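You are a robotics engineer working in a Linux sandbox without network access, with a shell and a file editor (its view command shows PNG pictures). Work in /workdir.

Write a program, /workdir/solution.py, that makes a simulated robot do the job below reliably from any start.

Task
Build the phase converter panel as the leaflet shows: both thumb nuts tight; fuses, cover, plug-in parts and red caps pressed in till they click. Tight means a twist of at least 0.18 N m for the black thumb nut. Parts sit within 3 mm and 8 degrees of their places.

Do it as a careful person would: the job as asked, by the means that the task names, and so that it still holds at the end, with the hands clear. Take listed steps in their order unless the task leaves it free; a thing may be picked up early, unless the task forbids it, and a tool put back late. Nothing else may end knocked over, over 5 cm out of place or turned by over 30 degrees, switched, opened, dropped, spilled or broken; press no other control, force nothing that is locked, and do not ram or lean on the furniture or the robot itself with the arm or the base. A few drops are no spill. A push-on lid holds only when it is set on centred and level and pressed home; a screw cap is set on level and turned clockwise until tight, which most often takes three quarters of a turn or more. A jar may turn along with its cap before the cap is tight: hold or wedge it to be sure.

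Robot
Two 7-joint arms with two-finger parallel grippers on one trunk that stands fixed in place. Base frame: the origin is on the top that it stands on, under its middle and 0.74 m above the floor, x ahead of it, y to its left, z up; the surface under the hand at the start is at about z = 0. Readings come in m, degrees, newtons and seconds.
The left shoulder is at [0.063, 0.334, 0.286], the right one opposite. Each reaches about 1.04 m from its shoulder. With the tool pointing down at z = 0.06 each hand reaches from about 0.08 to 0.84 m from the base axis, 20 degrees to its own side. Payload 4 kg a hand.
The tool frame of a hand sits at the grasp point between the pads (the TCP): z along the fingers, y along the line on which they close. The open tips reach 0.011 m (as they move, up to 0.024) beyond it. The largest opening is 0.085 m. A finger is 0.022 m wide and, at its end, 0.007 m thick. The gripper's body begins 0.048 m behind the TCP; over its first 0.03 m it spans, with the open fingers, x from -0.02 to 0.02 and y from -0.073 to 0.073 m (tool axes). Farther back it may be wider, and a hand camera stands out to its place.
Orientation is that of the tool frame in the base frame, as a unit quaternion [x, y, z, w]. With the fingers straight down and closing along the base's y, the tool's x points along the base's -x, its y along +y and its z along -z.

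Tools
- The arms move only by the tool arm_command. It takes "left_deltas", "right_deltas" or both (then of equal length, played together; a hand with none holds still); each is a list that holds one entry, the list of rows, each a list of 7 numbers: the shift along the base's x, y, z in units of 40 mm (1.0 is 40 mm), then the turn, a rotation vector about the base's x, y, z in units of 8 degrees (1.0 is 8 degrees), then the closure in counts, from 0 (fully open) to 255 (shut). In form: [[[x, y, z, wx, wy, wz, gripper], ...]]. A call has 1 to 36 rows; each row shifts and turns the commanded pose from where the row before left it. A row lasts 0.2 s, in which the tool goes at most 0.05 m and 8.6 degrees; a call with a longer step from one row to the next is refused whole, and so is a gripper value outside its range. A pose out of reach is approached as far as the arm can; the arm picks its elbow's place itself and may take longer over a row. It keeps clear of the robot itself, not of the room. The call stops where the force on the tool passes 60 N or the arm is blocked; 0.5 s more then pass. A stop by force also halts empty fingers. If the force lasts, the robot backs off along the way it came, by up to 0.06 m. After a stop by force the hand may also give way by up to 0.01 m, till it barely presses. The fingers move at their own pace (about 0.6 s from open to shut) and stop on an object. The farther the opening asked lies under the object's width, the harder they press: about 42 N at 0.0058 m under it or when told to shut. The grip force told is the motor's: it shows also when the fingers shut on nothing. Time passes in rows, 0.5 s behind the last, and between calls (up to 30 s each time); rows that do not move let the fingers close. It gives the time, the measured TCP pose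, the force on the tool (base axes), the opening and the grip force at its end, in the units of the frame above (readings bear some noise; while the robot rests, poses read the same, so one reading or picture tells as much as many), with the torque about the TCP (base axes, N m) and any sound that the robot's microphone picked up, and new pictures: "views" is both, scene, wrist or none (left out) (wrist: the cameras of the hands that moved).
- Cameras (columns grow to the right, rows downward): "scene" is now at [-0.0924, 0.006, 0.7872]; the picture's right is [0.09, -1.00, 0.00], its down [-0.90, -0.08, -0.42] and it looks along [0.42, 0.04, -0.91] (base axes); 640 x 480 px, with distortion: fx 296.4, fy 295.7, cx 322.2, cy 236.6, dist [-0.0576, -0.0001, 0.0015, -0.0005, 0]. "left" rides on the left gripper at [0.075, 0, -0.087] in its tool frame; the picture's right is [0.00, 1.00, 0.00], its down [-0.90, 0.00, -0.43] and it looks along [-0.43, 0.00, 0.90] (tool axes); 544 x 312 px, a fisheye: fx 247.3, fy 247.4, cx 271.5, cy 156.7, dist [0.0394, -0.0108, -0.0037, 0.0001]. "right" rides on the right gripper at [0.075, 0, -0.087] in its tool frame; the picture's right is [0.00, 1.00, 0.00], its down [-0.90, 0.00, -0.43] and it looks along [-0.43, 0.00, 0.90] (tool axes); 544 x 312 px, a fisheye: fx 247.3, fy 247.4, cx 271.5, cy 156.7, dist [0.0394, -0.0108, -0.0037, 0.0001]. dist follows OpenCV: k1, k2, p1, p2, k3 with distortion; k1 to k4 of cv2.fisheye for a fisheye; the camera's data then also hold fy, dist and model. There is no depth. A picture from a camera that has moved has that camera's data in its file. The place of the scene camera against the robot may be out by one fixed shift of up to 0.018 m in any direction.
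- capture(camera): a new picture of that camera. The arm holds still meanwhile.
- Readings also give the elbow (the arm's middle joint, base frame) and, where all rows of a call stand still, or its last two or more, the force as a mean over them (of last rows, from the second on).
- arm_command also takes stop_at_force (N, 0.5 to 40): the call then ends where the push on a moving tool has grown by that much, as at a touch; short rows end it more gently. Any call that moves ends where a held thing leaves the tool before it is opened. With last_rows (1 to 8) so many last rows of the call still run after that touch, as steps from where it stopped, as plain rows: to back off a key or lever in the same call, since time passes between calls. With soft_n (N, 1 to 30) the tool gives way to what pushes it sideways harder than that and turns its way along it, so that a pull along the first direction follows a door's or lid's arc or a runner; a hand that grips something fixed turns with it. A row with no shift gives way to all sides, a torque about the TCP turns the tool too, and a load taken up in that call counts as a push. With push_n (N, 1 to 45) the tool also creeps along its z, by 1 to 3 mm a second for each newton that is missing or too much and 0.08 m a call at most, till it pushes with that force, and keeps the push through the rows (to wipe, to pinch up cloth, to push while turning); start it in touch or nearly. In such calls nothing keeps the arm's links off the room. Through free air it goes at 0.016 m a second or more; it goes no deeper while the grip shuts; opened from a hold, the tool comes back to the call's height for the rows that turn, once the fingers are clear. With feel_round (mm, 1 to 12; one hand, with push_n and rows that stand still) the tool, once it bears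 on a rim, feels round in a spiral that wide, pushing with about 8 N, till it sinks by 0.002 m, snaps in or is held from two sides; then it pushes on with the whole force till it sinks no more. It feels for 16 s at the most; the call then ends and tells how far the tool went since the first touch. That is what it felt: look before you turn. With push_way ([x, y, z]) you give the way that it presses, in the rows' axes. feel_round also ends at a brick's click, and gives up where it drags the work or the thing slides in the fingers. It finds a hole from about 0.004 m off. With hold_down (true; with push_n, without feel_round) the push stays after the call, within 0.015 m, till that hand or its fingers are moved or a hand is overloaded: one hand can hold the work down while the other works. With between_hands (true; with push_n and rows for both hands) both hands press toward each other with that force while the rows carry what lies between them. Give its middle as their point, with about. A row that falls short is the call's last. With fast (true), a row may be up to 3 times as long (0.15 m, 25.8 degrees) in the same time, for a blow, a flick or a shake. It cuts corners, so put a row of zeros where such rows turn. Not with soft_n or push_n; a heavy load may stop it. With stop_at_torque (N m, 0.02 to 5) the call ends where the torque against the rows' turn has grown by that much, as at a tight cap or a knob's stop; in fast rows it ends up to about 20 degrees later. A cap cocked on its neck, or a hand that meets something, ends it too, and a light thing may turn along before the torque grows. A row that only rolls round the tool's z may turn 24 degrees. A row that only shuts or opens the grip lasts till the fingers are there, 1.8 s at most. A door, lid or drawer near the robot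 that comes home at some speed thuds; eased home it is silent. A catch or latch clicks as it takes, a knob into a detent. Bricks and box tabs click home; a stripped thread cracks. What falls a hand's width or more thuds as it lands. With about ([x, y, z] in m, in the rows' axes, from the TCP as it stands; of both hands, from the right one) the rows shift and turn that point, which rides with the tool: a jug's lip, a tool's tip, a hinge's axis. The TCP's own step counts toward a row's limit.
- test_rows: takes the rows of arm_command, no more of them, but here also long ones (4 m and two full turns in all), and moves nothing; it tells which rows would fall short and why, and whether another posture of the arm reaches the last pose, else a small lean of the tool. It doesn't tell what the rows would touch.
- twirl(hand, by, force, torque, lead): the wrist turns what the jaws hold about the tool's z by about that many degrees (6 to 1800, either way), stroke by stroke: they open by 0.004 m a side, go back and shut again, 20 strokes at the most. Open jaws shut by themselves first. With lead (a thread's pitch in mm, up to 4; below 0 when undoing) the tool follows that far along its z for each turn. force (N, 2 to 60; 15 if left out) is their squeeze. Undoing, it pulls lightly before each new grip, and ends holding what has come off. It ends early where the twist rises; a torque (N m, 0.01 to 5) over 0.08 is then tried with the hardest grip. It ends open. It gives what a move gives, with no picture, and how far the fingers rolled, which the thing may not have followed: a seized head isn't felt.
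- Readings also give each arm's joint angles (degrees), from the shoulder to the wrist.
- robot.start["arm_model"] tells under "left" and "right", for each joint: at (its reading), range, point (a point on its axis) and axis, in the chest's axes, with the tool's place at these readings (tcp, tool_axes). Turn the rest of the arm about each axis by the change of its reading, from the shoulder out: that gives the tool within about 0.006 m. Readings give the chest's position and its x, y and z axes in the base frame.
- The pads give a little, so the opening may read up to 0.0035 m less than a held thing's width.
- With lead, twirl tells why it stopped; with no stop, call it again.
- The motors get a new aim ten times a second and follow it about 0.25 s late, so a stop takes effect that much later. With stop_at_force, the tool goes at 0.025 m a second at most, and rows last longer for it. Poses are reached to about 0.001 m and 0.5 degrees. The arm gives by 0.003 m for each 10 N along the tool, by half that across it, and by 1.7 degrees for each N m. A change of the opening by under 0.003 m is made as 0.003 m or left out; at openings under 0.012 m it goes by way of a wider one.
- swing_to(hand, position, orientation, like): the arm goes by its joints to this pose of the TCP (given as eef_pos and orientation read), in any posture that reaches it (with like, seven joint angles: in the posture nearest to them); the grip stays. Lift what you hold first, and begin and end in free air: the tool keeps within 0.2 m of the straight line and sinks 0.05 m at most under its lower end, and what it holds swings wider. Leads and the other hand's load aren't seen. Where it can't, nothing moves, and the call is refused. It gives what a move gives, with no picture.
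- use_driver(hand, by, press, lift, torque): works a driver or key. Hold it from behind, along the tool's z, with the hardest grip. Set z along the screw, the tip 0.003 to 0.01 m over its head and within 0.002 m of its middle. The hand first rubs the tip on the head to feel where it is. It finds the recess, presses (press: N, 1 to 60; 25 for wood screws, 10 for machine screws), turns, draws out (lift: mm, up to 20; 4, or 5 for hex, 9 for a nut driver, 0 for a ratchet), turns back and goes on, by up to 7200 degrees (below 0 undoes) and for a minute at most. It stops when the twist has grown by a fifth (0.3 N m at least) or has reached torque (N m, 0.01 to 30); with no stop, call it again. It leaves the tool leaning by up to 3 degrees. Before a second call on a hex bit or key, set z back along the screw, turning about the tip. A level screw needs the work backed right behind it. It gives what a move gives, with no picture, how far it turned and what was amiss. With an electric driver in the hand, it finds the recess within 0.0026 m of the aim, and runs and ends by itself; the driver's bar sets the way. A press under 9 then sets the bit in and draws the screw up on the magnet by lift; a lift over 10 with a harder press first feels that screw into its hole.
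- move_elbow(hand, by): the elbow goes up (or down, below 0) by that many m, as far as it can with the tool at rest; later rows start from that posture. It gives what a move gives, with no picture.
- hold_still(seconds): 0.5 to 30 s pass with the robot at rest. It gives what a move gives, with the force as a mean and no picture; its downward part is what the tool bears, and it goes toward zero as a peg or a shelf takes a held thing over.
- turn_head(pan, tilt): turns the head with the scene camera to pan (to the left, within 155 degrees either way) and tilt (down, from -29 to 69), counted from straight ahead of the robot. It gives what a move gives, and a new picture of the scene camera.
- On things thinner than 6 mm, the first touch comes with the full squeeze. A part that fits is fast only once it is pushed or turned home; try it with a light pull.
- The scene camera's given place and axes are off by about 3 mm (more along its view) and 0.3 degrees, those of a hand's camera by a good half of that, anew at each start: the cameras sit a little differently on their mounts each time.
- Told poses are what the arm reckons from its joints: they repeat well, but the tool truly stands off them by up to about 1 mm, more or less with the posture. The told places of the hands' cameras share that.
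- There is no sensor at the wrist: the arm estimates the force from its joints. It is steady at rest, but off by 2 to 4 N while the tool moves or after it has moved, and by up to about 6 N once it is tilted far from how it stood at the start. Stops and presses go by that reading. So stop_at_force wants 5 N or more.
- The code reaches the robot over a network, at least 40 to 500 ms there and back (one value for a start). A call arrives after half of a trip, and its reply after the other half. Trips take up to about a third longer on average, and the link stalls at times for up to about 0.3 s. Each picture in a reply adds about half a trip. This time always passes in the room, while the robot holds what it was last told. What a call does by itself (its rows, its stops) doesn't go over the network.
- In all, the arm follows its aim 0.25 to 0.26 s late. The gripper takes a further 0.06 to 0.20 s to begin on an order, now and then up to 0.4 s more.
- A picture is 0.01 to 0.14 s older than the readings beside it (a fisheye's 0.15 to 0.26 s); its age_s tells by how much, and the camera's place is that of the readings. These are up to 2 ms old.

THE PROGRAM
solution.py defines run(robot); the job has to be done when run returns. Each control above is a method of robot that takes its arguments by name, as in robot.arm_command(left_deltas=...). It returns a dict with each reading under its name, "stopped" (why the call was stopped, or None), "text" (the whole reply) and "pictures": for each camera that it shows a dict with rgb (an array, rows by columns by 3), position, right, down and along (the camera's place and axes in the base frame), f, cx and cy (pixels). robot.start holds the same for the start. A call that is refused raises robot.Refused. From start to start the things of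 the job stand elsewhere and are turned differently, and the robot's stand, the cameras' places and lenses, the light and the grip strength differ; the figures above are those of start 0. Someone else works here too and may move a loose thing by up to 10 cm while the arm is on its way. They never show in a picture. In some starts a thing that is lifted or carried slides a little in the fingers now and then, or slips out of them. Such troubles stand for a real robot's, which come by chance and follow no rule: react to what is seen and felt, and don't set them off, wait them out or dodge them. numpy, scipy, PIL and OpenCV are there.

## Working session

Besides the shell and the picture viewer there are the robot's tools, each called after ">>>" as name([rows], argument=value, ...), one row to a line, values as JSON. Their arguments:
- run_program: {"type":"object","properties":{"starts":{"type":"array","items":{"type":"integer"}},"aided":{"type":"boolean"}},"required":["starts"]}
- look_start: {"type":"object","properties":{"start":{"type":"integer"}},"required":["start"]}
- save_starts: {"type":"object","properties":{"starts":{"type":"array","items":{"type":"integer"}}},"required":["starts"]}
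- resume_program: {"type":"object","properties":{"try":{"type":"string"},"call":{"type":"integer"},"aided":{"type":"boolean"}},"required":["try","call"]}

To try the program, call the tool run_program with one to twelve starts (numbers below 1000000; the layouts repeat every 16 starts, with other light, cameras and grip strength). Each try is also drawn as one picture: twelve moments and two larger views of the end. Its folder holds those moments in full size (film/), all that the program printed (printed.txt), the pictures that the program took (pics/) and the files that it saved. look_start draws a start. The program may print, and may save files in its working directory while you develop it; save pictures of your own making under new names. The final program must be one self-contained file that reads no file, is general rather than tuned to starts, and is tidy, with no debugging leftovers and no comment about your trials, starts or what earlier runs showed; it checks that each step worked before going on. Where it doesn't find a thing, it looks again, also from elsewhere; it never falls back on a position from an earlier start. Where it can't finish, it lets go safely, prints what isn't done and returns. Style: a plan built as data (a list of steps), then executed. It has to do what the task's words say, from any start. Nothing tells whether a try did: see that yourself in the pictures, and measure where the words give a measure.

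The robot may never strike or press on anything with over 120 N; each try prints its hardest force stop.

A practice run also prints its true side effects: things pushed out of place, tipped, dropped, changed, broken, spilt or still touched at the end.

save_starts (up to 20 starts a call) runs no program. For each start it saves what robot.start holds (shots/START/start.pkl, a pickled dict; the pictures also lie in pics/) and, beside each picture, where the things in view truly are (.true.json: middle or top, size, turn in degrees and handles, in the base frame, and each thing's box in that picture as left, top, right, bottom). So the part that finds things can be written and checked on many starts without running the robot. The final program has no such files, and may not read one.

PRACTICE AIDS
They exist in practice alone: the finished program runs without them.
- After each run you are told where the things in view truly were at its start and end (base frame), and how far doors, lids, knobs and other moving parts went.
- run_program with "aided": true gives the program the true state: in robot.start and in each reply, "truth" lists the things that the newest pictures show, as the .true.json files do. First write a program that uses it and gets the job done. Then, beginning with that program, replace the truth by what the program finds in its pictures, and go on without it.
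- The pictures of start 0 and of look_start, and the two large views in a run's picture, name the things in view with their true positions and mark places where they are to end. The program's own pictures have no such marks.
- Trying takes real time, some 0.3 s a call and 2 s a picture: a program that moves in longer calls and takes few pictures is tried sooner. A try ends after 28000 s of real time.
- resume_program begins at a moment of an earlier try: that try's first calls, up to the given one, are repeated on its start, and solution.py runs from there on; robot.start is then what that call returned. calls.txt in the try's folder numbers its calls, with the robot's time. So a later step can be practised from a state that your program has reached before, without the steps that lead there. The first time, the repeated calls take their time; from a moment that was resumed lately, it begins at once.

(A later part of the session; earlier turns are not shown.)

```bash
cd /workdir && cat src/h_world.py
```

```text
# ---------------------------------------------------------------------------------------------
# What is known of the bench
# ---------------------------------------------------------------------------------------------

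CELL = 0.005
CELLS = np.dstack([*np.mgrid[-0.3:1.0:CELL, -0.9:0.9:CELL], np.zeros((260, 360))])
UNSEEN, BARE, CLUTTERED = 0, 1, 2
FROM_SHOULDERS = np.array([length((CELLS - shoulder(side))[..., :2]) for side in SIDES])
ROBOT_FEET = np.minimum(FROM_SHOULDERS.min(axis=0), length(CELLS)) < 0.06
WITHIN_REACH = FROM_SHOULDERS.min(axis=0) < 0.72
OVER_CHASSIS = np.moveaxis(np.mgrid[-0.19:0.19:CELL, -0.125:0.125:CELL, 0.01:0.14:CELL], 0, -1)
SLANTS = [np.eye(4)] + [turn(*24 * way) for way in RING[::3]]
CHASSIS_FIT = 0.48  # the score from which the chassis counts as found
DARK_CAN = -0.6  # the level of brightness under which a capacitor's can is black
CLEAR_LEAD = 25  # pixels by which one way round has to fit better than another


def cell_of(points):
    return np.round((points[..., :2] - CELLS[0, 0, :2]) / CELL).astype(int)


def best_of(kind, fits):
    """The best of some fits; a part more often rests as it will on the chassis than otherwise."""
    return max(fits, key=lambda fit: fit.evidence + 0.15 * fit.weight * kind.rests_as_usual(fit.pose))


class Thing:
    """A loose part as far as it is known."""

    def __init__(self, kind, pose, blur, guesses=()):
        self.kind, self.pose = kind, pose
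        self.blur = blur  # how far off its pose may be
        self.guesses = guesses  # the poses that its patch of colour allows
        self.sure = not guesses  # whether its model has been fitted to a picture that shows most of it
        self.misses = 0  # the close pictures that failed to show it
        self.shades = []  # how bright its can has looked, if it is a capacitor
        self.forget_looks()

    def forget_looks(self):
        self.pictures = []
        self.tried = []  # the sides from which it has been looked at, or was meant to be
        self.doubts = [self.pose[:3, 2]] if self.kind.keyed else []  # the ways that its label may face

    def open_doubts(self):
        """Those of the doubts that another look might clear."""
        return [face for face in self.doubts
                if face[2] > -0.5 and all(angle_between(face, side) > 62 for side in self.tried)]

    def needs_look(self):
        return self.misses or not self.sure or self.open_doubts() or (self.doubts and not self.pictures)

    @property
    def middle(self):
        return carry(self.pose, self.kind.middle)

    def tell_by_can(self, picture, colours, in_view):
        """The start capacitor is told from the run capacitors by its black can."""
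        if self.kind in (RUN_CAPACITOR, START_CAPACITOR):
            can, neck = (picture.silhouette([([prism], self.pose)]) for prism in self.kind.body)
            shown = can & in_view & ~grown(neck, 1)
            if shown.sum() > max(15, 0.3 * can.sum()):
                self.shades.append(np.percentile(colours.level[shown], 25))
                self.kind = START_CAPACITOR if np.mean(self.shades) < DARK_CAN else RUN_CAPACITOR


class World:
    def __init__(self, parts):
        self.parts = parts  # the kind of each part that the job has
        self.wall = self.leaflet = self.chassis = None
        self.half_width = 0.62  # of the work place, to either side of the leaflet's middle
        self.seated = []  # (kind, pose on the chassis)
        self.loose = []
        self.mistakes = []  # (kind, place) of patches that turned out to be something else
        self.ground = np.full(CELLS.shape[:2], UNSEEN)
        self.searched = np.zeros(CELLS.shape[:2], bool)  # where even a tall part would have shown
        self.last_loss = None

    def assembly(self, chassis=None):
        chassis = self.chassis if chassis is None else chassis
        return [(CHASSIS, chassis)] + [(kind.body, chassis @ seat) for kind, seat in self.seated]

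    def bodies(self):
        return self.assembly() + [(thing.kind.body, thing.pose) for thing in self.loose if thing.sure]

    def all_of(self, kind):
        return [thing for thing in self.loose if thing.kind is kind]

    def is_missing(self, kind):
        known = [other for other, _ in self.seated] + [thing.kind for thing in self.loose if thing.sure]
        return known.count(kind) < self.parts.count(kind)

    def aside(self, points):
        """How far points lie outside the work place, along the wall."""
        return np.abs((points - spot(self.leaflet)) @ self.wall[:3, 1]) - self.half_width

    def on_bench(self, points, beyond=0.0):
        ahead = points @ self.wall[:3, 0]
        inside = (ahead > -0.2) & (ahead < length(spot(self.wall)) - 0.01) & (self.aside(points) < beyond)
        return inside & (points[..., 0] > -0.03)

    def see_room(self, picture):
        """Finds the wall and the leaflet in a picture from the head."""
        in_view = ~picture.silhouette(balls=picture.balls, grow=3)
        colours = Colours(picture, in_view & (length(picture.ground - [0.25, 0, 0]) < 0.45))
        self.wall = find_wall(picture, colours, in_view)
        self.leaflet = find_leaflet(picture, colours, in_view, self.wall).pose

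    def fit_chassis(self, picture, play):
        """Fits the chassis where it was; if it isn't there, wherever its pattern shows."""
        def fitted(pose, play, reaches):
            return fit_pose([picture], CHASSIS, pose, play, None, self.assembly(pose)[1:], reaches)

        fits = [] if self.chassis is None else [fitted(self.chassis, play, (5, 3, 2))]
        if not fits or fits[0].score < CHASSIS_FIT:
            in_view = ~picture.silhouette(picture.hands, picture.balls, grow=3)
            colours = Colours(picture, in_view & (length(picture.ground - [0.25, 0, 0]) < 0.45))
            fits += [fitted(guess, (8, 8, *play[2:5], 3), (10, 5, 3, 2) if picture.fisheye else (4, 2, 2))
                     for guess in chassis_guesses(picture, colours, in_view, self.assembly(np.eye(4)))]
        best = max(fits, key=lambda fit: fit.evidence)
        return best if best.score >= CHASSIS_FIT and best.weight > 40 else None

    def see(self, picture):
        """Brings the loose parts and the map of the bare bench up to date with a picture."""
        eye = spot(picture.pose)
        slant = length(picture.ground[..., :2] - eye[:2]) / eye[2]
        outside = ~picture.shows(picture.pixels) | (slant > 1.9) | ~self.on_bench(picture.ground, 0.15)
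        outside |= picture.silhouette([(LEAFLET, self.leaflet), *self.assembly(), *picture.hands[1:]], grow=3)
        hidden = outside | picture.silhouette(picture.hands, picture.balls, grow=2)
        colours = Colours(picture, ~hidden)
        taken, bench = self._still_there(picture, colours, hidden), colours.tint("bench")
        for tint, kinds in KINDS_BY_TINT.items():
            barred = (hidden if tint in ("cream", "black") else outside) | taken
            for blob in sorted(blobs(picture, colours.tint(tint) & ~barred, hidden | taken), key=lambda b: -b.area):
                alone = blob.lies_on(bench, hidden | taken) > (0.6 if tint == "black" else 0.25)
                if alone and not taken[tuple(blob.centre[::-1].astype(int))]:
                    for thing in self._named(blob, kinds, colours, hidden | taken)[:1]:
                        self._note(thing)
                        taken |= picture.silhouette([(thing.kind.body, thing.pose)] * thing.sure, grow=2)
        self.loose = [thing for thing in self.loose if thing.sure or self.is_missing(thing.kind)]
        self._map(picture, colours, hidden)

    def _still_there(self, picture, colours, hidden):
        """Drops the parts that the picture shows to be gone; gives the pixels of those that need no new look."""
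        settled = []
        for thing in list(self.loose):
            nearer = [(other.kind.body, other.pose) for other in self.loose
                      if other is not thing and other.sure and other.middle[2] > thing.middle[2] - 0.01]
            plain = ~hidden & ~picture.silhouette(nearer, grow=1)
            due = picture.silhouette([(thing.kind.mark, thing.pose)]) & plain
            shown = due.sum() > 12 and picture.read_at(plain, carry(thing.pose, thing.kind.mark_points)).mean() > 0.6
            share = colours.tint(thing.kind.tint)[due].mean() if shown else 1
            if share < 0.12:
                self.lose(thing, thing.middle)
            elif thing.sure and share > 0.3 and thing.blur < 4 * picture.scale_at(thing.middle):
                settled.append((thing.kind.body, thing.pose))
                thing.tell_by_can(picture, colours, plain)
        return picture.silhouette(settled, grow=3)

    def _named(self, blob, kinds, colours, hidden):
        """The parts that a patch of colour may be, the likeliest first."""
        picture, found = blob.picture, []
        for kind in kinds:
            thing = self._shaped(blob, kind)
            if thing is None or self.aside(thing.middle) > 0:
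                continue
            thing.tell_by_can(picture, colours, ~hidden)
            pixel = picture.scale_at(thing.middle)
            fit = best_of(kind, self._fitted(thing, picture, thing.guesses[:6], (6, 3, 2) if pixel < 2 * MM else (3, 2)))
            if fit.score > thing.kind.good_fit and picture.read_at(~hidden, carry(fit.pose, kind.points)).mean() > 0.7:
                thing.pose, thing.blur, thing.sure = fit.pose, 3 * pixel, True
                thing.forget_looks()
            if not any(wrong is thing.kind and length(place - thing.middle) < 0.02 for wrong, place in self.mistakes):
                found.append((not thing.sure, -fit.evidence, thing))
        return [thing for *_, thing in sorted(found, key=lambda entry: entry[:2])]

    @staticmethod
    def _shaped(blob, kind):
        """A part of a kind as it would lie to make a patch of this size and shape, or None."""
        height = kind.mark[0].high
        if not 0.25 < blob.size(height) / kind.mark_size < 3.2:
            return None
        pixel = blob.picture.scale_at(blob.picture.on_level(blob.centre, height))
        matches = sorted((match for floor in kind.floors for match in blob.matches(kind, floor)),
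                         key=lambda match: match[0] - (0.7 * pixel + 0.5 * MM) * kind.rests_as_usual(match[1]))
        misfit, pose = matches[0]
        if misfit > pixel + (0.05 if kind is NUT else 0.1) * kind.radius:
            return None
        guesses = [pose for other, pose in matches if other < misfit + pixel + 2 * MM]
        return Thing(kind, pose, 1.5 * (misfit + pixel) + 2 * MM, guesses)

    def _note(self, new):
        """Adds a part, unless it is known already: then the better sighting counts."""
        same = [old for old in self.loose if old.kind.tint == new.kind.tint
                and length(new.middle - old.middle) < 0.012 + old.blur + new.blur]
        if not same:
            self.loose.append(new)
            return
        old = min(same, key=lambda old: length(new.middle - old.middle))
        if new.sure or not old.sure:
            old.kind, old.pose, old.blur, old.sure, old.shades = new.kind, new.pose, new.blur, new.sure, new.shades
            old.forget_looks()
        old.guesses = new.guesses if new.kind is old.kind else ()

    def _fitted(self, thing, picture, starts, reaches):
        kind = thing.kind
        return [fit_pose([picture], kind.body, start, (5, 5, 0.3, 0, 0, 6), shift(*carry(start, kind.middle)),
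                         self._around(thing), reaches) for start in map(kind.settled, starts)]

    def _around(self, thing):
        """The bodies that are known for sure near a part."""
        others = [(other.kind.body, other.pose) for other in self.loose
                  if other.sure and length(other.middle - thing.middle) > 0.012]
        return [(body, pose) for body, pose in self.assembly() + others if length(spot(pose) - thing.middle) < 0.2]

    def _map(self, picture, colours, hidden):
        parts = picture.silhouette([(thing.kind.body, thing.pose) for thing in self.loose if thing.sure], grow=4)
        odd = cv2.medianBlur((~colours.tint("bench") & ~parts & ~hidden).astype(np.uint8), 3)
        state = np.where(hidden | parts, UNSEEN, BARE + odd).astype(np.uint8)
        seen = picture.read_at(state, CELLS)
        self.ground = np.where(seen == UNSEEN, self.ground, seen)
        self.searched |= picture.read_at(~hidden, CELLS) & picture.read_at(~hidden, CELLS + 0.08 * Z)

    def measure(self, thing, picture):
        """Fits a part to a close picture in each way that it could lie; tells whether it is there."""
        kind = thing.kind
        fits = self._fitted(thing, picture, [thing.pose, *thing.guesses[:8]], (6, 3, 2))
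        if max(fit.score for fit in fits) < kind.good_fit + 0.05:
            starts = [kind.resting(up, *thing.middle[:2], yaw) for up in kind.ups
                      for yaw in (YAWS[:1] if kind.round and abs(up[2]) else YAWS[::3])]
            fits += self._fitted(thing, picture, starts, (10, 5, 3, 2))
        best = best_of(kind, fits)
        if best.score < (0.85 if thing.sure else 1) * kind.good_fit or best.weight < 8:
            return False
        if length(carry(best.pose, kind.middle) - thing.middle) > thing.blur + 3 * MM:
            thing.forget_looks()
        thing.pictures = [*thing.pictures[-2:], picture]
        thing.tried.append(spot(picture.pose) - thing.middle)
        thing.pose = self._way_round(thing, best.pose) if kind.keyed else best.pose
        thing.blur, thing.guesses, thing.sure = MM, (), True
        return True

    def _way_round(self, thing, pose):
        """Tells by its label and its cut edge how a plug-in part lies in the block that it fills."""
        poses = thing.kind.look_alikes(pose)
        misfits = sum(paint_misfits(seen, thing.kind.body, poses, self._around(thing)) for seen in thing.pictures)
        if not thing.doubts:
            misfits -= [2 * CLEAR_LEAD * (length(turn_between(thing.pose, pose)) < 30) for pose in poses]
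        few = np.argsort(misfits)[:6]
        fits = self._fitted(thing, thing.pictures[-1], [poses[index] for index in few], (3, 2))
        misfits = misfits[few] - [fit.evidence for fit in fits]
        likely = [fits[index].pose for index in np.argsort(misfits) if misfits[index] < misfits.min() + CLEAR_LEAD]
        tops = [pose[:3, 2] for pose in likely]
        thing.doubts = tops if any(angle_between(tops[0], top) > 45 for top in tops) else []
        if thing.doubts and not thing.open_doubts():
            return min(likely, key=lambda pose: length(turn_between(thing.pose, pose)))
        return likely[0]

    def in_hand(self, kind, held, picture):
        """How a part sits in the fingers now; they let it slide and turn only between their pads."""
        def fitted(x=0, z=0, play=(1, 0.3, 0.8, 0.5, 0.4, 0.5)):
            slid = shift(x * MM, 0, z * MM) @ held
            frame = picture.tool @ shift(*carry(slid, kind.middle))
            return fit_pose([picture], kind.body, picture.tool @ slid, play, frame, self.bodies())

        fit = fitted()
        if fit.score < 0.75:
            others = [fitted(x, z) for x in (-10, -5, 0, 5, 10) for z in (0, 4, 8)]
            others += [fitted(play=(3, 0.3, 3, 0.5, 6, 0.5))] * (fit.score < 0.4)
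            best = max(others, key=lambda other: other.score)
            if best.score > max(0.6, fit.score + max(0.15, 8 / (best.weight + 1))):
                fit = best
        return inverse(picture.tool) @ fit.pose if fit.score > 0.4 else held

    def see_on_chassis(self, kind, pictures):
        """Searches pictures from several sides for a part that lies on the chassis, at any slant."""
        patches = [self._unexplained(picture, kind.tint) for picture in pictures]

        def votes(points):
            return sum(picture.read_at(patch, points) * 1.0 for picture, patch in zip(pictures, patches)) ** 2

        space, mark = carry(self.chassis, OVER_CHASSIS), skin(kind.mark[:1], 5 * MM)
        density = gaussian_filter(votes(space), np.sqrt(kind.mark_size) / 4 / CELL)
        centre = shift(*space[np.unravel_index(density.argmax(), density.shape)])
        starts = [centre @ slant @ kind.resting(up, 0, 0, yaw) for slant in SLANTS for up in kind.ups
                  for yaw in (YAWS[:1] if kind.round and abs(up[2]) else YAWS[::2])]
        starts = [shift(*spot(centre) - carry(start, mark.mean(axis=0))) @ start for start in starts]
        starts.sort(key=lambda start: -votes(carry(start, mark)).mean())
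        best = max((fit_pose(pictures, kind.body, start, (6, 6, 6, 10, 10, 10), shift(*carry(start, kind.middle)),
                             self.bodies(), (8, 5, 3, 2)) for start in starts[:30]), key=lambda fit: fit.evidence)
        if best.score > kind.good_fit and best.weight > 20:
            self._note(Thing(kind, best.pose, 3 * MM))

    def _unexplained(self, picture, tint):
        """The pixels of a colour that nothing known accounts for."""
        in_view = picture.shows(picture.pixels) & ~picture.silhouette(picture.hands, picture.balls, grow=2)
        colours = Colours(picture, in_view & self.on_bench(picture.ground) & ~picture.silhouette(self.assembly()))
        alike = [([prism for prism in body if length(np.subtract(COLOURS[prism.colour], COLOURS[tint])) < 60], pose)
                 for body, pose in self.bodies()]
        return colours.tint(tint) & in_view & ~picture.silhouette(alike, grow=1)

    def shows_seated(self, kind, seat, picture):
        chassis = fit_pose([picture], CHASSIS, self.chassis, (2, 2, 0, 0, 0, 1), None,
                           [*self.assembly()[1:], (kind.body, self.chassis @ seat)], (5, 3, 2))
        if chassis.score > CHASSIS_FIT and chassis.weight > 80:
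            self.chassis = chassis.pose
        fit = fit_pose([picture], kind.body, self.chassis @ seat, (1, 1, 1, 1, 1, 1), None, self.bodies(), (4, 2))
        return fit.score > 0.35

    def lose(self, thing, place):
        """Notes that a part is no longer where it was, and near which place to search for it."""
        if thing in self.loose:
            self.loose.remove(thing)
        self.last_loss = place
        self.searched &= length(CELLS[..., :2] - place[:2]) > 0.2

    def next_search(self):
        """The most promising place on the bench that has not been searched, or None."""
        taken = self._covered([carry(self.leaflet, LEAFLET_POINTS)]) | ROBOT_FEET
        unknown = self.on_bench(CELLS) & WITHIN_REACH & ~taken & ~self.searched
        density = cv2.GaussianBlur(unknown.astype(np.float32), (0, 0), 0.04 / CELL) * unknown
        if density.max() < 0.08:
            return None
        centre = spot(self.chassis) if self.last_loss is None else self.last_loss
        merit = (density > 0.08) * (0.3 + density) / (0.25 + length(CELLS - centre))
        return CELLS[np.unravel_index(merit.argmax(), merit.shape)]

    @staticmethod
    def _covered(clouds):
        """The cells that lie under some clouds of points."""
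        cells = np.zeros(CELLS.shape[:2], np.uint8)
        for points in clouds:
            cv2.fillConvexPoly(cells, cv2.convexHull(cell_of(points)[:, ::-1].astype(np.int32)), 1)
        return cells > 0

    def clutter(self):
        """Points on top of whatever else lies on the bench; what is wide is taken to be tall too."""
        odd = cv2.morphologyEx((self.ground == CLUTTERED).astype(np.uint8), cv2.MORPH_OPEN, np.ones((2, 2)))
        inside = cv2.distanceTransform(odd, cv2.DIST_L2, 3) * CELL
        heights = np.clip(0.022 + 3 * (inside - 0.035), 0.022, 0.3)
        return CELLS[odd > 0] + heights[odd > 0, None] * Z

    def room(self, thing):
        """For each cell, how far the bench around it is free for a part to be set down."""
        others = [carry(other.pose, other.kind.points) for other in self.loose if other is not thing]
        bare = (self.ground == BARE) | grown(self._covered([carry(thing.pose, thing.kind.points)]), 2)
        bare = cv2.medianBlur((bare & (self.ground != CLUTTERED)).astype(np.uint8), 3) > 0
        taken = self._covered([carry(self.chassis, CHASSIS_POINTS), carry(self.leaflet, LEAFLET_POINTS), *others])
        free = bare & ~taken & ~ROBOT_FEET & self.on_bench(CELLS - 0.06 * self.wall[:3, 0])
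        return cv2.distanceTransform(free.astype(np.uint8), cv2.DIST_L2, 5) * CELL
```

```bash
cd /workdir && cat src/i_space.py src/j_routes.py
```

```text
# ---------------------------------------------------------------------------------------------
# Keeping clear
# ---------------------------------------------------------------------------------------------

TRAVEL_HEIGHT = 0.10  # hands and what they hold travel above this
FAR_ENOUGH = 0.04
RISES = 0.03, 0.07, 0.13, 0.22  # by which a hand may first go up to get past something
CORNERS = np.array(list(np.ndindex(2, 2, 2)))


def box_corners(boxes):
    return boxes[:, CORNERS, [0, 1, 2]].reshape(-1, 3)


def box_around(points):
    return np.array([[points.min(axis=0), points.max(axis=0)]])


def lean_of(tool):
    return np.degrees(np.arccos(np.clip(-tool[..., 2, 2], -1, 1)))


@dataclass
class Stance:
    """A place for a hand: the poses that lead there, and the arm's posture at the first of them."""
    side: str
    way: list
    posture: np.ndarray
    cost: float


class Space:
    """What one arm has to keep clear of: the things on the bench, the wall and the rest of the robot."""

    def __init__(self, world, side, other_arm, without=None, lowest_clutter=0.0):
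        clutter = world.clutter()
        clouds = [(carry(world.leaflet, LEAFLET_POINTS), 0.01), (clutter[clutter[:, 2] > lowest_clutter], 0)]
        clouds += [] if world.chassis is None else [(carry(world.chassis, CHASSIS_POINTS), 0)]
        clouds += [(carry(world.chassis @ seat, kind.points), 0) for kind, seat in world.seated]
        clouds += [(carry(thing.pose, thing.kind.points), min(thing.blur, 0.008))
                   for thing in world.loose if thing is not without]
        self.side, self.world = side, world
        self.points = np.concatenate([points for points, _ in clouds])
        self.pads = np.concatenate([np.full(len(points), pad) for points, pad in clouds])
        self.tree = cKDTree(self.points)
        self.strangers = np.concatenate([TRUNK_BALLS, other_arm])
        self.robot = np.concatenate([self.strangers, column_balls(side)])

    def _wall_gaps(self, points):
        """How far points are from the wall, and from whatever stands at the neighbours' places."""
        wall = (spot(self.world.wall) - points) @ self.world.wall[:3, 0] - 0.015
        return np.minimum(wall, np.maximum(0.12 - self.world.aside(points), points[:, 2] - 0.3))

    def hand_gap(self, tool, boxes, above=-1.0):
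        """How far boxes that ride with a tool stay from everything that is above some height."""
        corners, back = box_corners(boxes), inverse(tool)
        if carry(tool, corners)[:, 2].min() < 0.3 * MM:
            return -1.0
        local = carry(back, self.points)
        near = np.all((local > corners.min(axis=0) - FAR_ENOUGH) & (local < corners.max(axis=0) + FAR_ENOUGH), axis=1)
        near &= self.points[:, 2] > above
        return min(np.min(box_gaps(boxes, local[near]) - self.pads[near], initial=FAR_ENOUGH),
                   np.min(box_gaps(boxes, carry(back, self.robot[:, :3])) - self.robot[:, 3]) / 2 + MM,
                   self._wall_gaps(carry(tool, corners)).min())

    def arm_gap(self, links):
        def apart(first, second):
            return np.min(length(first[:, None, :3] - second[:, :3]) - first[:, 3:] - second[:, 3])

        upper, lower = links[0], np.concatenate(links[1:])
        both = np.concatenate([upper[2:], lower])
        nearest = np.minimum(self.tree.query(both[:, :3], distance_upper_bound=0.15)[0], self._wall_gaps(both[:, :3]))
        return min(np.min(nearest - both[:, 3]) - 0.02, apart(upper, self.strangers), apart(lower, self.robot))

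    def in_sight(self, eye, point, margin):
        """Whether nothing stands between an eye and a point, up to a margin around the point."""
        line = np.linspace(point + margin * unit(eye - point), eye, 30)
        return (self.tree.query(line, distance_upper_bound=0.01)[0].min() > 0.006
                and np.min(length(line[:, None] - self.robot[:, :3]) - self.robot[:, 3]) > 0.005)

    def stance(self, way, boxes, above=-1.0, roomy=0.012, load=None):
        """The best posture for following some poses, or None if there is no room or no reach."""
        ends = [postures(self.side, tool) for tool in (way[0], way[-1])]
        (first, first_leeway), (last, last_leeway) = ends
        leeway = np.where(np.abs(first - last).max(axis=1) < 70, np.minimum(first_leeway, last_leeway), 0)
        if leeway.max() < 4:
            return None
        gap = min(self.hand_gap(tool, boxes, above) for tool in way)
        if gap <= 0 or (load is not None and self.hand_gap(way[0], load) <= 0):
            return None
        costs = np.abs(SWIVELS) / 20 + 4 * np.clip(1 - leeway / 22, 0, 1) ** 2
        best, posture = np.inf, None
        for index in np.argsort(costs):
            if leeway[index] >= 4 and costs[index] < best:
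                room = min(self.arm_gap(arm_at(self.side, angles[index])[1]) for angles, _ in ends)
                cost = costs[index] + 5 * max(0, 1 - room / FAR_ENOUGH) ** 2
                if room > 0.003 and cost < best:
                    best, posture = cost, first[index]
        return None if posture is None else Stance(self.side, way, posture, best + 7 * max(0, 1 - gap / roomy) ** 2)

    def _margin(self, posture, boxes):
        """The room around an arm in a posture; the height of its hand counts as room too."""
        tool, links = arm_at(self.side, posture)
        height = carry(tool, box_corners(boxes))[:, 2].min() - TRAVEL_HEIGHT + 0.03
        return np.array([self.hand_gap(tool, boxes), self.arm_gap(links), height])

    def path(self, start, end, boxes):
        """Postures by way of which an arm can swing from one to another, or None."""
        ends = np.array([self._margin(posture, boxes) for posture in (start, end)]) - 0.004
        chance = np.random.default_rng()

        def clear(first, second):
            count = int(span(first, second) / 2.5) + 2
            for posture in np.linspace(first, second, count)[chance.permutation(count)]:
                away = np.abs(posture - [start, end]).max(axis=1, keepdims=True)
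                if np.any(self._margin(posture, boxes) < np.minimum((ends + away * MM / 2).min(axis=0), 0.02)):
                    return False
            return True

        def shortened(way):
            if len(way) == 1:
                return []
            last = next((index for index in range(len(way) - 1, 1, -1) if clear(way[0], way[index])), 1)
            return [way[last], *shortened(way[last:])]

        if clear(start, end):
            return [end]
        trees = [[start]], [[end]]  # the clear ways that lead out from either end
        for attempt in range(700):
            own, others = trees[attempt % 2], trees[1 - attempt % 2]
            if attempt < 2 * len(RISES):
                stem, tip = own[0], raised(self.side, own[0][0], RISES[attempt // 2])
            else:
                aim = start + (end - start) * chance.uniform(0, 1, 7) + chance.normal(0, 10 + attempt / 12, 7)
                aim = np.clip(aim, JOINT_LOW + 12, JOINT_HIGH - 5)
                stem = min(own, key=lambda way: span(way[-1], aim))
                tip = stem[-1] + (aim - stem[-1]) * min(1, 40 / span(stem[-1], aim))
            if clear(stem[-1], tip):
                own.append([*stem, tip])
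                for other in sorted(others, key=lambda way: span(way[-1], tip))[:4]:
                    if clear(tip, other[-1]):
                        return shortened((own[-1] + other[::-1])[::-1 if attempt % 2 else 1])
        return None


def hops(side, start, end):
    """The postures at which to break a swing so that the tool goes nearly straight between them."""
    line = np.array([spot(arm_at(side, posture)[0]) for posture in np.linspace(start, end, 9)])
    bow = length(line - np.linspace(line[0], line[-1], 9)).max()
    sag = min(line[0, 2], line[-1, 2]) - line[:, 2].min()
    if bow < 0.11 and sag < 0.025 and np.abs(end - start).max() < 160:
        return [end] if np.abs(end - start).max() > 0.3 else []
    return hops(side, start, (start + end) / 2) + hops(side, (start + end) / 2, end)


# ---------------------------------------------------------------------------------------------
# Planning how a part gets to its seat: in one move, or set down and taken anew on the way
# ---------------------------------------------------------------------------------------------

MOVE_COST = 10
USUAL_COST = 0.8  # what a stance is expected to cost before it has been worked out
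MOST_MOVES = 4


@dataclass
class Move:
    """A part is taken with one hold and brought to a place."""
    hold: Hold
    take: Stance
    held: np.ndarray  # the part's pose in the tool's frame
    place: np.ndarray
    seats: bool


def way_down(tool, width, part, gate=TRAVEL_HEIGHT):
    """The poses from above the travel height down to a tool that holds the points of a part."""
    lifted = shift(*0.025 * unit(Z - tool[2, 1] * tool[:3, 1])) @ tool
    lowest = min(part[:, 2].min() + 0.025, carry(lifted, box_corners(hand_boxes(width, width)))[:, 2].min())
    back = max(0.02, (gate - lowest) / -tool[2, 2])
    return [lifted @ shift(z=-back), lifted @ shift(z=-back / 2), lifted, tool]


def stance_at(space, kind, place, tool, width, seats):
    """The stance in which a hand takes a part from a place or leaves it there."""
    boxes, part = hand_boxes(width, width + SPARE), carry(place, kind.points)
    if not seats:
        return space.stance(way_down(tool, width, part), boxes, load=box_around(carry(inverse(tool), part)))
    tips = tool[2, 3] - tip_reach(width)
    gate = max(0.13, part[:, 2].min() + 0.045)
    stance = space.stance(way_down(tool, width, part, gate), boxes, above=tips + 0.015, roomy=0.008)
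    for roll in kind.strokes if stance else ():
        cramped = space.hand_gap(tool @ turn(z=roll), boxes, tips + 0.015) < 4 * MM
        stance.cost += 1.5 * (cramped or stance.posture[6] + roll > JOINT_HIGH[6] - 10)
    return stance


def staging_places(world, thing, ups):
    """Poses in which a part could be set down on the bare bench, and what each costs."""
    kind, room, spots = thing.kind, world.room(thing), []
    awkward = np.maximum(0, np.abs(FROM_SHOULDERS - 0.46) - 0.14)
    for unhandy in (awkward.max(axis=0), *awkward):
        merit = np.minimum(room, 0.06 + kind.radius) - 0.6 * unhandy - 0.03 * length(CELLS - spot(world.chassis))
        merit -= 0.3 * np.maximum(0, 0.22 - CELLS[..., 0])
        for _ in range(3):
            for place in spots:
                merit[length(CELLS - place) < 0.08] = -1
            spots.append(CELLS[np.unravel_index(merit.argmax(), merit.shape)])
    places, costs = [], []
    for (x, y, _), up in ((place, up) for place in spots for up in ups):
        for yaw in [0] if kind.round and abs(up[2]) else range(0, 360, 30):
            pose = kind.resting(up, x, y, yaw)
            cells = np.clip(cell_of(carry(pose, kind.points[::7])), 0, np.array(room.shape) - 1)
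            free = room[cells[:, 0], cells[:, 1]].min()
            if free > 0.012:
                places.append(pose)
                costs.append(2 * max(0, 1 - free / 0.05) + 3 * (kind.round and up is not kind.ups[0]))
    return places, costs


class Router:
    """Searches the ways of holding a part and the places where it can rest for the cheapest route.

    A stance is worked out only once a route that looks best leads through it.
    """

    def __init__(self, spaces, thing, staging, seat, surcharge):
        self.spaces, self.kind, self.seat = spaces, thing.kind, seat
        self.places = np.array([thing.pose, *staging[0], *([] if seat is None else [seat])])
        self.surcharge, self.stances = surcharge, {}
        holds = self.kind.holds
        self.tools = (self.places[:, None, None] @ np.array(self.kind.turns)[None, None]
                      @ np.array([hold.pose for hold in holds])[None, :, None])
        lean, tilt = lean_of(self.tools), np.abs(self.tools[..., 2, 1])
        cost = lean / 25 + np.array([hold.rank / 2 for hold in holds])[:, None]
        cost[1:len(staging[0]) + 1] += np.array(staging[1])[:, None, None] / 2
        cost[0] += 10 * tilt[0]
        tilt[0] = 0
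        cost[(lean > MOST_LEAN + 0.5) | (tilt > 0.05)] = np.inf
        if seat is not None:
            cost[-1, [not hold.seats for hold in holds]] = np.inf
        wrists = self.tools[..., :3, 3] - WRIST * self.tools[..., :3, 2]
        reach = np.stack([length(wrists - shoulder(side)) for side in SIDES], axis=1)
        self.base = np.where((reach > 0.235) & (reach < 0.725), cost[:, None], np.inf)  # place, side, hold, turn
        for side, hold, spin in np.argwhere(np.isfinite(self.base[0])):
            self.base[0, side, hold, spin] += surcharge(list(SIDES)[side], self.tools[0, hold, spin], True)
        self.cost = self.base + USUAL_COST

    def _work_out(self, key):
        place, side, hold, spin = key
        side, tool = list(SIDES)[side], self.tools[place, hold, spin]
        seats = self.seat is not None and place == len(self.places) - 1
        stance = stance_at(self.spaces[side], self.kind, self.places[place], tool, self.kind.holds[hold].width, seats)
        self.stances[key] = stance
        self.cost[key] = self.base[key] + stance.cost + self.surcharge(side, tool, False) if stance else np.inf

    def _cheapest(self):
        """The keys of the stances, taking and leaving in turn, along the route that looks best."""
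        cost = self.cost.min(axis=3).reshape(len(self.places), -1)
        ends = np.arange(1, len(self.places)) if self.seat is None else np.array([len(self.places) - 1])
        at, trail, best = np.where(np.arange(len(self.places)) == 0, 0, np.inf), [], (np.inf, 0, 0)
        for moves in range(1, MOST_MOVES + 1):
            if best[0] < moves * MOVE_COST:
                break
            taking = at[:, None] + cost
            leaving = taking.min(axis=0) + cost + MOVE_COST
            trail.append((taking.argmin(axis=0), leaving.argmin(axis=1)))
            at = leaving.min(axis=1)
            best = min(best, (at[ends].min(), moves, ends[at[ends].argmin()]))
            at[[0, *ends]] = np.inf
        keys, (_, moves, place) = [], best
        for source, grasps in reversed(trail[:moves]):
            grasp = np.unravel_index(grasps[place], self.cost.shape[1:3])
            for stop in place, source[grasps[place]]:
                keys.insert(0, (stop, *grasp, self.cost[(stop, *grasp)].argmin()))
            place = keys[0][0]
        return keys

    def first_move(self):
        """The first move of the best route, or None if there is no route."""
        for _ in range(1500):
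            keys = self._cheapest()
            unknown = [key for key in keys if key not in self.stances]
            if not keys:
                return None
            if not unknown:
                (_, _, hold, spin), (place, _, _, last_spin) = keys[:2]
                held = inverse(self.tools[0, hold, spin]) @ self.places[0]
                goal = self.tools[place, hold, last_spin] @ held
                return Move(self.kind.holds[hold], self.stances[keys[0]], held, goal,
                            self.seat is not None and len(keys) == 2)
            for key in unknown:
                self._work_out(key)
        return None


def viewpoints(point, distance):
    """Tools above the travel height whose cameras look at a point from all around."""
    corners = box_corners(hand_boxes(FULL_OPENING, FULL_OPENING))
    for heading in range(0, 360, 30):
        for lean in (0, 20, 33, -22, -50):
            tool = hand_down(heading, lean)
            along = (tool @ CAMERA_MOUNT)[:3, 2]
            tool = shift(*(point - spot(tool @ CAMERA_MOUNT) - distance * along)) @ tool
            too_low = max(0, TRAVEL_HEIGHT - carry(tool, corners)[:, 2].min())
            yield shift(*along * too_low / along[2]) @ tool
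```

```bash
cd /workdir && cat src/k_rig.py src/l_scout.py
```

```text
# ---------------------------------------------------------------------------------------------
# The robot
# ---------------------------------------------------------------------------------------------

ROW_SHIFT, ROW_TURN, MOST_ROWS = 0.04, 8.0, 36
SHUT = 255.0


@dataclass
class Load:
    thing: Thing
    width: float
    held: np.ndarray  # the part's pose in the tool's frame


class Refusal(Setback):
    """The robot did not take a call."""


class Slip(Setback):
    """A part has left the fingers."""

    def __init__(self, thing, place):
        super().__init__(f"the {thing.kind.name} slipped out of the fingers")
        self.thing, self.place = thing, place


class Rig:
    """The robot's calls, its latest readings and its hands."""

    def __init__(self, robot):
        self.robot, self.readings = robot, dict(robot.start)
        self.hands = {side: Hand(self, side) for side in SIDES}

    def call(self, name, **arguments):
        try:
            reply = getattr(self.robot, name)(**arguments)
        except self.robot.Refused as refusal:
            raise Refusal(f"the robot refused a call: {refusal}") from refusal
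        self.readings.update(reply)
        return reply

    def balls(self):
        """Balls that take in the robot as it stands."""
        arms = np.concatenate([whole_arm(hand.side, hand.posture) for hand in self.hands.values()])
        return np.concatenate([TRUNK_BALLS, arms + [0, 0, 0, 0.012]])

    def look_from_head(self, pan, tilt):
        reply = self.call("turn_head", pan=pan, tilt=tilt)
        return Picture(reply["pictures"]["scene"], balls=self.balls())


class Hand:
    def __init__(self, rig, side):
        self.rig, self.side = rig, side
        self.aim, self.closure = self.pose, 0.0  # what it was last told
        self.mount = np.eye(4)  # where its camera truly is, from where it is said to be
        self.load = None
        self.gate = None  # while it is down among the things: the pose from which it went down
        self.note_rest()

    def note_rest(self):
        """From now on the push is counted from the present force, and a click is listened for."""
        self.resting_force, self.clicked = self._reading("wrist_force"), False

    def _reading(self, name):
        return np.array(self.rig.readings[f"{self.side}_{name}"], float)

    @property
    def pose(self):
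        pose = shift(*self._reading("eef_pos"))
        pose[:3, :3] = Rotation.from_quat(self._reading("orientation")).as_matrix()
        return pose

    @property
    def posture(self):
        return self._reading("joint angles") * JOINT_SIGNS[self.side]

    @property
    def width(self):
        return float(self._reading("width"))

    @property
    def push(self):
        return (self._reading("wrist_force") - self.resting_force)[2]

    def height_over(self, tool):
        return self.pose[2, 3] - tool[2, 3]

    def boxes(self):
        """The room that the hand takes with what it holds."""
        boxes = hand_boxes(self.width, self.width)
        if self.load:
            boxes = np.concatenate([boxes, box_around(carry(self.load.held, self.load.thing.kind.points))])
        return boxes

    def _call(self, name, **arguments):
        reply = self.rig.call(name, **arguments)
        self.clicked |= any(sound in str(reply.get("heard")) for sound in ("snap", "click"))
        if reply["stopped"]:
            self.aim = self.pose
        if self.load and ("left the tool" in str(reply["stopped"]) or self.width < self.load.width - 7 * MM):
            load, self.load = self.load, None
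            raise Slip(load.thing, spot(self.pose))
        return reply

    def _rows(self, poses, step=ROW_SHIFT):
        rows = []
        for start, end in zip([self.aim, *poses], poses):
            offset, spin = spot(end) - spot(start), turn_between(start, end)
            count = int(max(length(offset) / step, length(spin) / ROW_TURN)) + 1
            rows += [[*(offset / count / ROW_SHIFT).tolist(), *(spin / count / ROW_TURN).tolist(), self.closure]] * count
        return rows

    def _play(self, rows, name="arm_command", **options):
        return self._call(name, **{f"{self.side}_deltas": [rows]}, **options)

    def _still(self, count=1):
        return [[0.0] * 6 + [self.closure]] * count

    def reaches(self, poses):
        """Whether the arm can follow some poses from where it is."""
        return "fall short" not in self._play(self._rows(poses), "test_rows")["text"]

    def move(self, *poses, **options):
        """Goes through some poses in straight lines; gives why it stopped on the way, or None."""
        rows = self._rows(poses) + self._still()
        self.aim = poses[-1]
        for first in range(0, len(rows), MOST_ROWS):
            stopped = self._play(rows[first:first + MOST_ROWS], **options)["stopped"]
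            if stopped:
                return stopped
        return None

    def check_arrival(self, pose):
        if length(spot(self.pose) - spot(pose)) > 3 * MM or length(turn_between(self.pose, pose)) > 2:
            self.aim = self.pose
            raise Setback(f"the {self.side} hand did not get where it was sent")

    def swing(self, tool, posture):
        """Goes to a pose by the joints; if the robot will not, the tool is led along the same way."""
        like = (posture * JOINT_SIGNS[self.side]).tolist()
        quaternion = Rotation.from_matrix(tool[:3, :3]).as_quat().tolist()
        try:
            if not self._call("swing_to", hand=self.side, position=spot(tool).tolist(), orientation=quaternion,
                              like=like)["stopped"]:
                self.aim = tool
        except Refusal:
            self.move(*(arm_at(self.side, between)[0] for between in np.linspace(self.posture, posture, 7)[1:-1]), tool)

    def rise(self):
        """Goes back up the way that it came down."""
        if self.gate is not None:
            lift = np.clip(self.gate[2, 3] - self.aim[2, 3], 0, 0.025)
            self.move(shift(z=lift) @ self.aim, self.gate)
            self.gate = None

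    def open_to(self, width):
        closure = float(np.clip(SHUT * (1 - width / FULL_OPENING), 0, SHUT))
        if closure != self.closure:
            self.closure = closure
            self._play(self._still())

    def let_go(self):
        """Opens the fingers a little around the load, and gives the load."""
        load, self.load = self.load, None
        self.move(self.pose)
        self.open_to(load.width + SPARE)
        return load

    def feel_in(self, force):
        """Feels round for the opening under the load, and pushes it in."""
        self.move(self.pose)
        self._play(self._still(2), push_n=force, feel_round=4)
        self.aim = self.pose

    def twirl(self, by, torque):
        """Turns a nut, and ends open; tells whether it has come tight."""
        self.load = None
        reply = self._call("twirl", hand=self.side, by=by, force=25, torque=torque, lead=float(np.sign(by)))
        self.aim, self.closure = self.pose, SHUT * (1 - self.width / FULL_OPENING)
        return "torque asked" in str(reply["stopped"])

    def look(self):
        """A picture from the hand's camera, taken at rest."""
        picture = Picture(self._play(self._still(), views="wrist")["pictures"][self.side], balls=self.rig.balls())
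        tool = picture.told @ inverse(CAMERA_MOUNT)
        tool[:3, 3] = spot(self.pose)
        picture.tool, picture.told = tool, tool @ CAMERA_MOUNT
        picture.pose, picture.hands = picture.told @ self.mount, [(hand_shadow(self.width), tool)]
        return picture


# ---------------------------------------------------------------------------------------------
# Getting about and finding the parts.  One arm works at a time; the other waits out to its side.
# ---------------------------------------------------------------------------------------------

HEAD_VIEWS = (0, 62), (35, 55), (-35, 55)


def close_to(first, second, distance, angle):
    return length(spot(first) - spot(second)) < distance and length(turn_between(first, second)) < angle


class Scout:
    def __init__(self, robot, parts):
        self.rig, self.world = Rig(robot), World(parts)
        self.hands = self.rig.hands
        self.parks = {}
        self.head_error = np.eye(4)
        self.blocked = []  # (side, tool) that turned out not to work
        self.poised = None  # (side, thing) while a hand is where it has just measured a thing

    def space(self, side, without=None, lowest_clutter=0.0):
        """What an arm has to keep clear of once the other is parked."""
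        other = self.parks[OTHER[side]]
        return Space(self.world, side, whole_arm(other.side, other.posture), without, lowest_clutter)

    def is_parked(self, side):
        return close_to(self.hands[side].pose, self.parks[side].way[0], 0.02, 10)

    def is_blocked(self, side, tool):
        return any(side == other and close_to(tool, pose, 0.015, 12) for other, pose in self.blocked)

    def travel(self, stance):
        """Swings an arm to the first pose of a stance."""
        hand, other = self.hands[stance.side], self.hands[OTHER[stance.side]]
        self.poised = None
        try:
            space = Space(self.world, hand.side, whole_arm(other.side, other.posture))
            path = space.path(hand.posture, stance.posture, hand.boxes())
            if path is None:
                raise Setback(f"the {hand.side} arm has no free way")
            stops = [stop for leg in zip([hand.posture, *path], path) for stop in hops(hand.side, *leg)]
            for stop in stops[:-1]:
                hand.swing(arm_at(hand.side, stop)[0], stop)
            hand.swing(stance.way[0], stance.posture)
            hand.check_arrival(stance.way[0])
        except Slip:
            raise
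        except Setback:
            self.blocked.append((stance.side, stance.way[-1]))
            raise

    def park(self, side):
        if not self.is_parked(side):
            self.travel(self.parks[side])

    def go_to(self, stance):
        self.park(OTHER[stance.side])
        self.travel(stance)

    def choose_parks(self):
        for side, sign in SIDES.items():
            space = Space(self.world, side, column_balls(OTHER[side]))
            tools = [shift(*shoulder(side)[:2], 0.38) @ turn(z=sign * azimuth) @ shift(0.32) @ hand_down(-90 * sign)
                     for azimuth in (80, 100, 60, 120, 40)]
            stances = [space.stance([tool], hand_boxes(0, FULL_OPENING), roomy=FAR_ENOUGH) for tool in tools]
            self.parks[side] = min(filter(None, stances), key=lambda stance: round(stance.cost))

    def best_view(self, point, facing=UP, sides=SIDES, distance=0.24, margin=0.06):
        """A stance from which a hand's camera sees a point, if possible from the way that it faces."""
        choices = []
        for tool in viewpoints(point, distance):
            toward = spot(tool @ CAMERA_MOUNT) - point
            cost = angle_between(toward, facing) / 12 + lean_of(tool) / 25 + 20 * length(toward)
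            choices += [(cost + 2 * self.is_parked(side), side, tool) for side in sides]
        spaces, best = {side: self.space(side) for side in sides}, None
        for cost, side, tool in sorted(choices, key=lambda choice: choice[0]):
            if best and cost >= best.cost:
                break
            if spaces[side].in_sight(spot(tool @ CAMERA_MOUNT), point, margin) and not self.is_blocked(side, tool):
                stance = spaces[side].stance([tool], hand_boxes(0, FULL_OPENING), roomy=0.03)
                if stance:
                    stance.cost += cost + np.abs(stance.posture - self.hands[side].posture).max() / 150
                    best = stance if not best or stance.cost < best.cost else best
        return best

    def view(self, point, *how, **more):
        """Sends an empty hand to look at a point, and gives that hand."""
        stance = self.best_view(point, *how, **more)
        if stance is None:
            raise Setback("no hand can get a view of the place")
        self.go_to(stance)
        self.hands[stance.side].open_to(FULL_OPENING)
        return self.hands[stance.side]

    def look_from_head(self, pan, tilt):
        picture = self.rig.look_from_head(pan, tilt)
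        picture.pose = self.head_error @ picture.told
        return picture

    def overlook(self):
        """Finds the chassis from the head; gives the picture and the pose as that shows it."""
        for pan, tilt in HEAD_VIEWS:
            picture = self.look_from_head(pan, tilt)
            fit = self.world.fit_chassis(picture, (8, 8, 10, 0, 0, 3))
            if fit:
                self.world.chassis = levelled(fit.pose)
                return picture, fit.pose
        raise Setback("the chassis is not to be seen")

    def start(self):
        for _ in range(3):
            try:
                return self.get_ready()
            except Setback as setback:
                print(f"Trying again: {setback}.")
        raise Unfinished("the chassis could not be measured")

    def get_ready(self):
        """Finds the bench's layout, and how the cameras truly sit."""
        self.world.see_room(self.look_from_head(*HEAD_VIEWS[0]))
        self.choose_parks()
        for side in sorted(SIDES, key=lambda side: -SIDES[side] * self.hands[side].pose[1, 3]):
            self.park(side)
        overview, seen = self.overlook()
        self.world.see_room(overview)
        pictures = self.calibrate()
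        error = spot(self.world.chassis) - spot(seen)
        if length(error) < 0.035:
            self.head_error = shift(*error) @ self.head_error
        overview = overview.from_place(self.head_error @ overview.told)
        self.world.see_room(overview)
        for picture in overview, *pictures:
            self.world.see(picture)

    def look_over_chassis(self, sides):
        """Has the chassis looked at from three sides; yields each hand and its picture."""
        for heading in (20, 140, 260):
            with suppress(Setback):
                facing = carry(turn(z=heading), [0.45, 0, 1])
                hand = self.view(spot(self.world.chassis) + 0.04 * Z, facing, sides, 0.28, 0.09)
                yield hand, hand.look()

    def calibrate(self):
        """Finds how each hand's camera sits from its pictures of the chassis, and gives these."""
        sightings, pictures = [], []
        for side in sorted(SIDES, key=lambda side: SIDES[side] * self.world.chassis[1, 3]):
            for hand, picture in self.look_over_chassis([side]):
                fit = self.world.fit_chassis(picture, (6, 6, 4, 1, 1, 2))
                pictures.append((hand, picture))
                if fit:
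                    self.world.chassis = levelled(fit.pose)
                    sightings.append((side, picture.told, inverse(picture.pose @ inverse(picture.told)) @ fit.pose))
        if len(sightings) < 2:
            raise Setback("the hands' cameras did not see the chassis")
        mounts, self.world.chassis, disagreement = fit_mounts(sightings, self.world.chassis)
        if disagreement > 2.5:
            raise Setback("the views of the chassis disagree")
        for side, mount in mounts.items():
            self.hands[side].mount = mount
        return [picture.from_place(picture.told @ hand.mount) for hand, picture in pictures]

    def look_around(self, place):
        self.world.searched |= length(CELLS[..., :2] - place[:2]) < 0.05
        self.world.see(self.view(place * [1, 1, 0], distance=0.3).look())

    def search_chassis(self, kind):
        pictures = [picture for _, picture in self.look_over_chassis(SIDES)]
        for picture in pictures:
            self.world.see(picture)
        if len(pictures) > 1 and self.world.is_missing(kind):
            self.world.see_on_chassis(kind, pictures)

    def find(self, kind):
        """The parts of a kind that are known, the likeliest first; searches the bench if there is none."""
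        world = self.world
        for sweep in range(3):
            while not world.all_of(kind) and (place := world.next_search()) is not None:
                with suppress(Setback):
                    self.look_around(place)
            if not world.all_of(kind):
                self.search_chassis(kind)
            if not world.all_of(kind):
                for side in SIDES:
                    self.park(side)
                world.mistakes.clear()
                for thing in world.loose:
                    thing.blur = 0.02 if thing.kind.tint == kind.tint else thing.blur
                world.half_width = 0.62 + 0.05 * sweep
                world.see(self.look_from_head(*HEAD_VIEWS[sweep]))
                world.searched[:] = False
            if world.all_of(kind):
                return sorted(world.all_of(kind), key=lambda thing: (
                    not thing.sure, thing.misses, not thing.pictures, length(thing.middle - spot(world.chassis))))
        raise Unfinished(f"the {kind.name} is not to be found")

    def examine(self, hand, thing):
        """Measures a part from where a hand is."""
        picture = hand.look()
        self.world.see(picture)
        if thing not in self.world.loose:
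            return
        if self.world.measure(thing, picture):
            self.poised, thing.misses = (hand.side, thing), 0
            return
        thing.misses, thing.blur = thing.misses + 1, 0.01
        if thing.misses > 1 + thing.sure:
            self.world.mistakes.append((thing.kind, thing.middle))
            self.world.lose(thing, thing.middle)

    def inspect(self, thing):
        """Looks at a part from a new side: where its label may be, if it has one."""
        faces = thing.open_doubts()
        facing = faces[0] + 0.8 * Z if faces else carry(turn(z=130 * thing.misses), [0.4, 0, 1])
        self.examine(self.view(thing.middle, facing, margin=thing.kind.radius + 0.012), thing)
        thing.tried += faces[:1]
```

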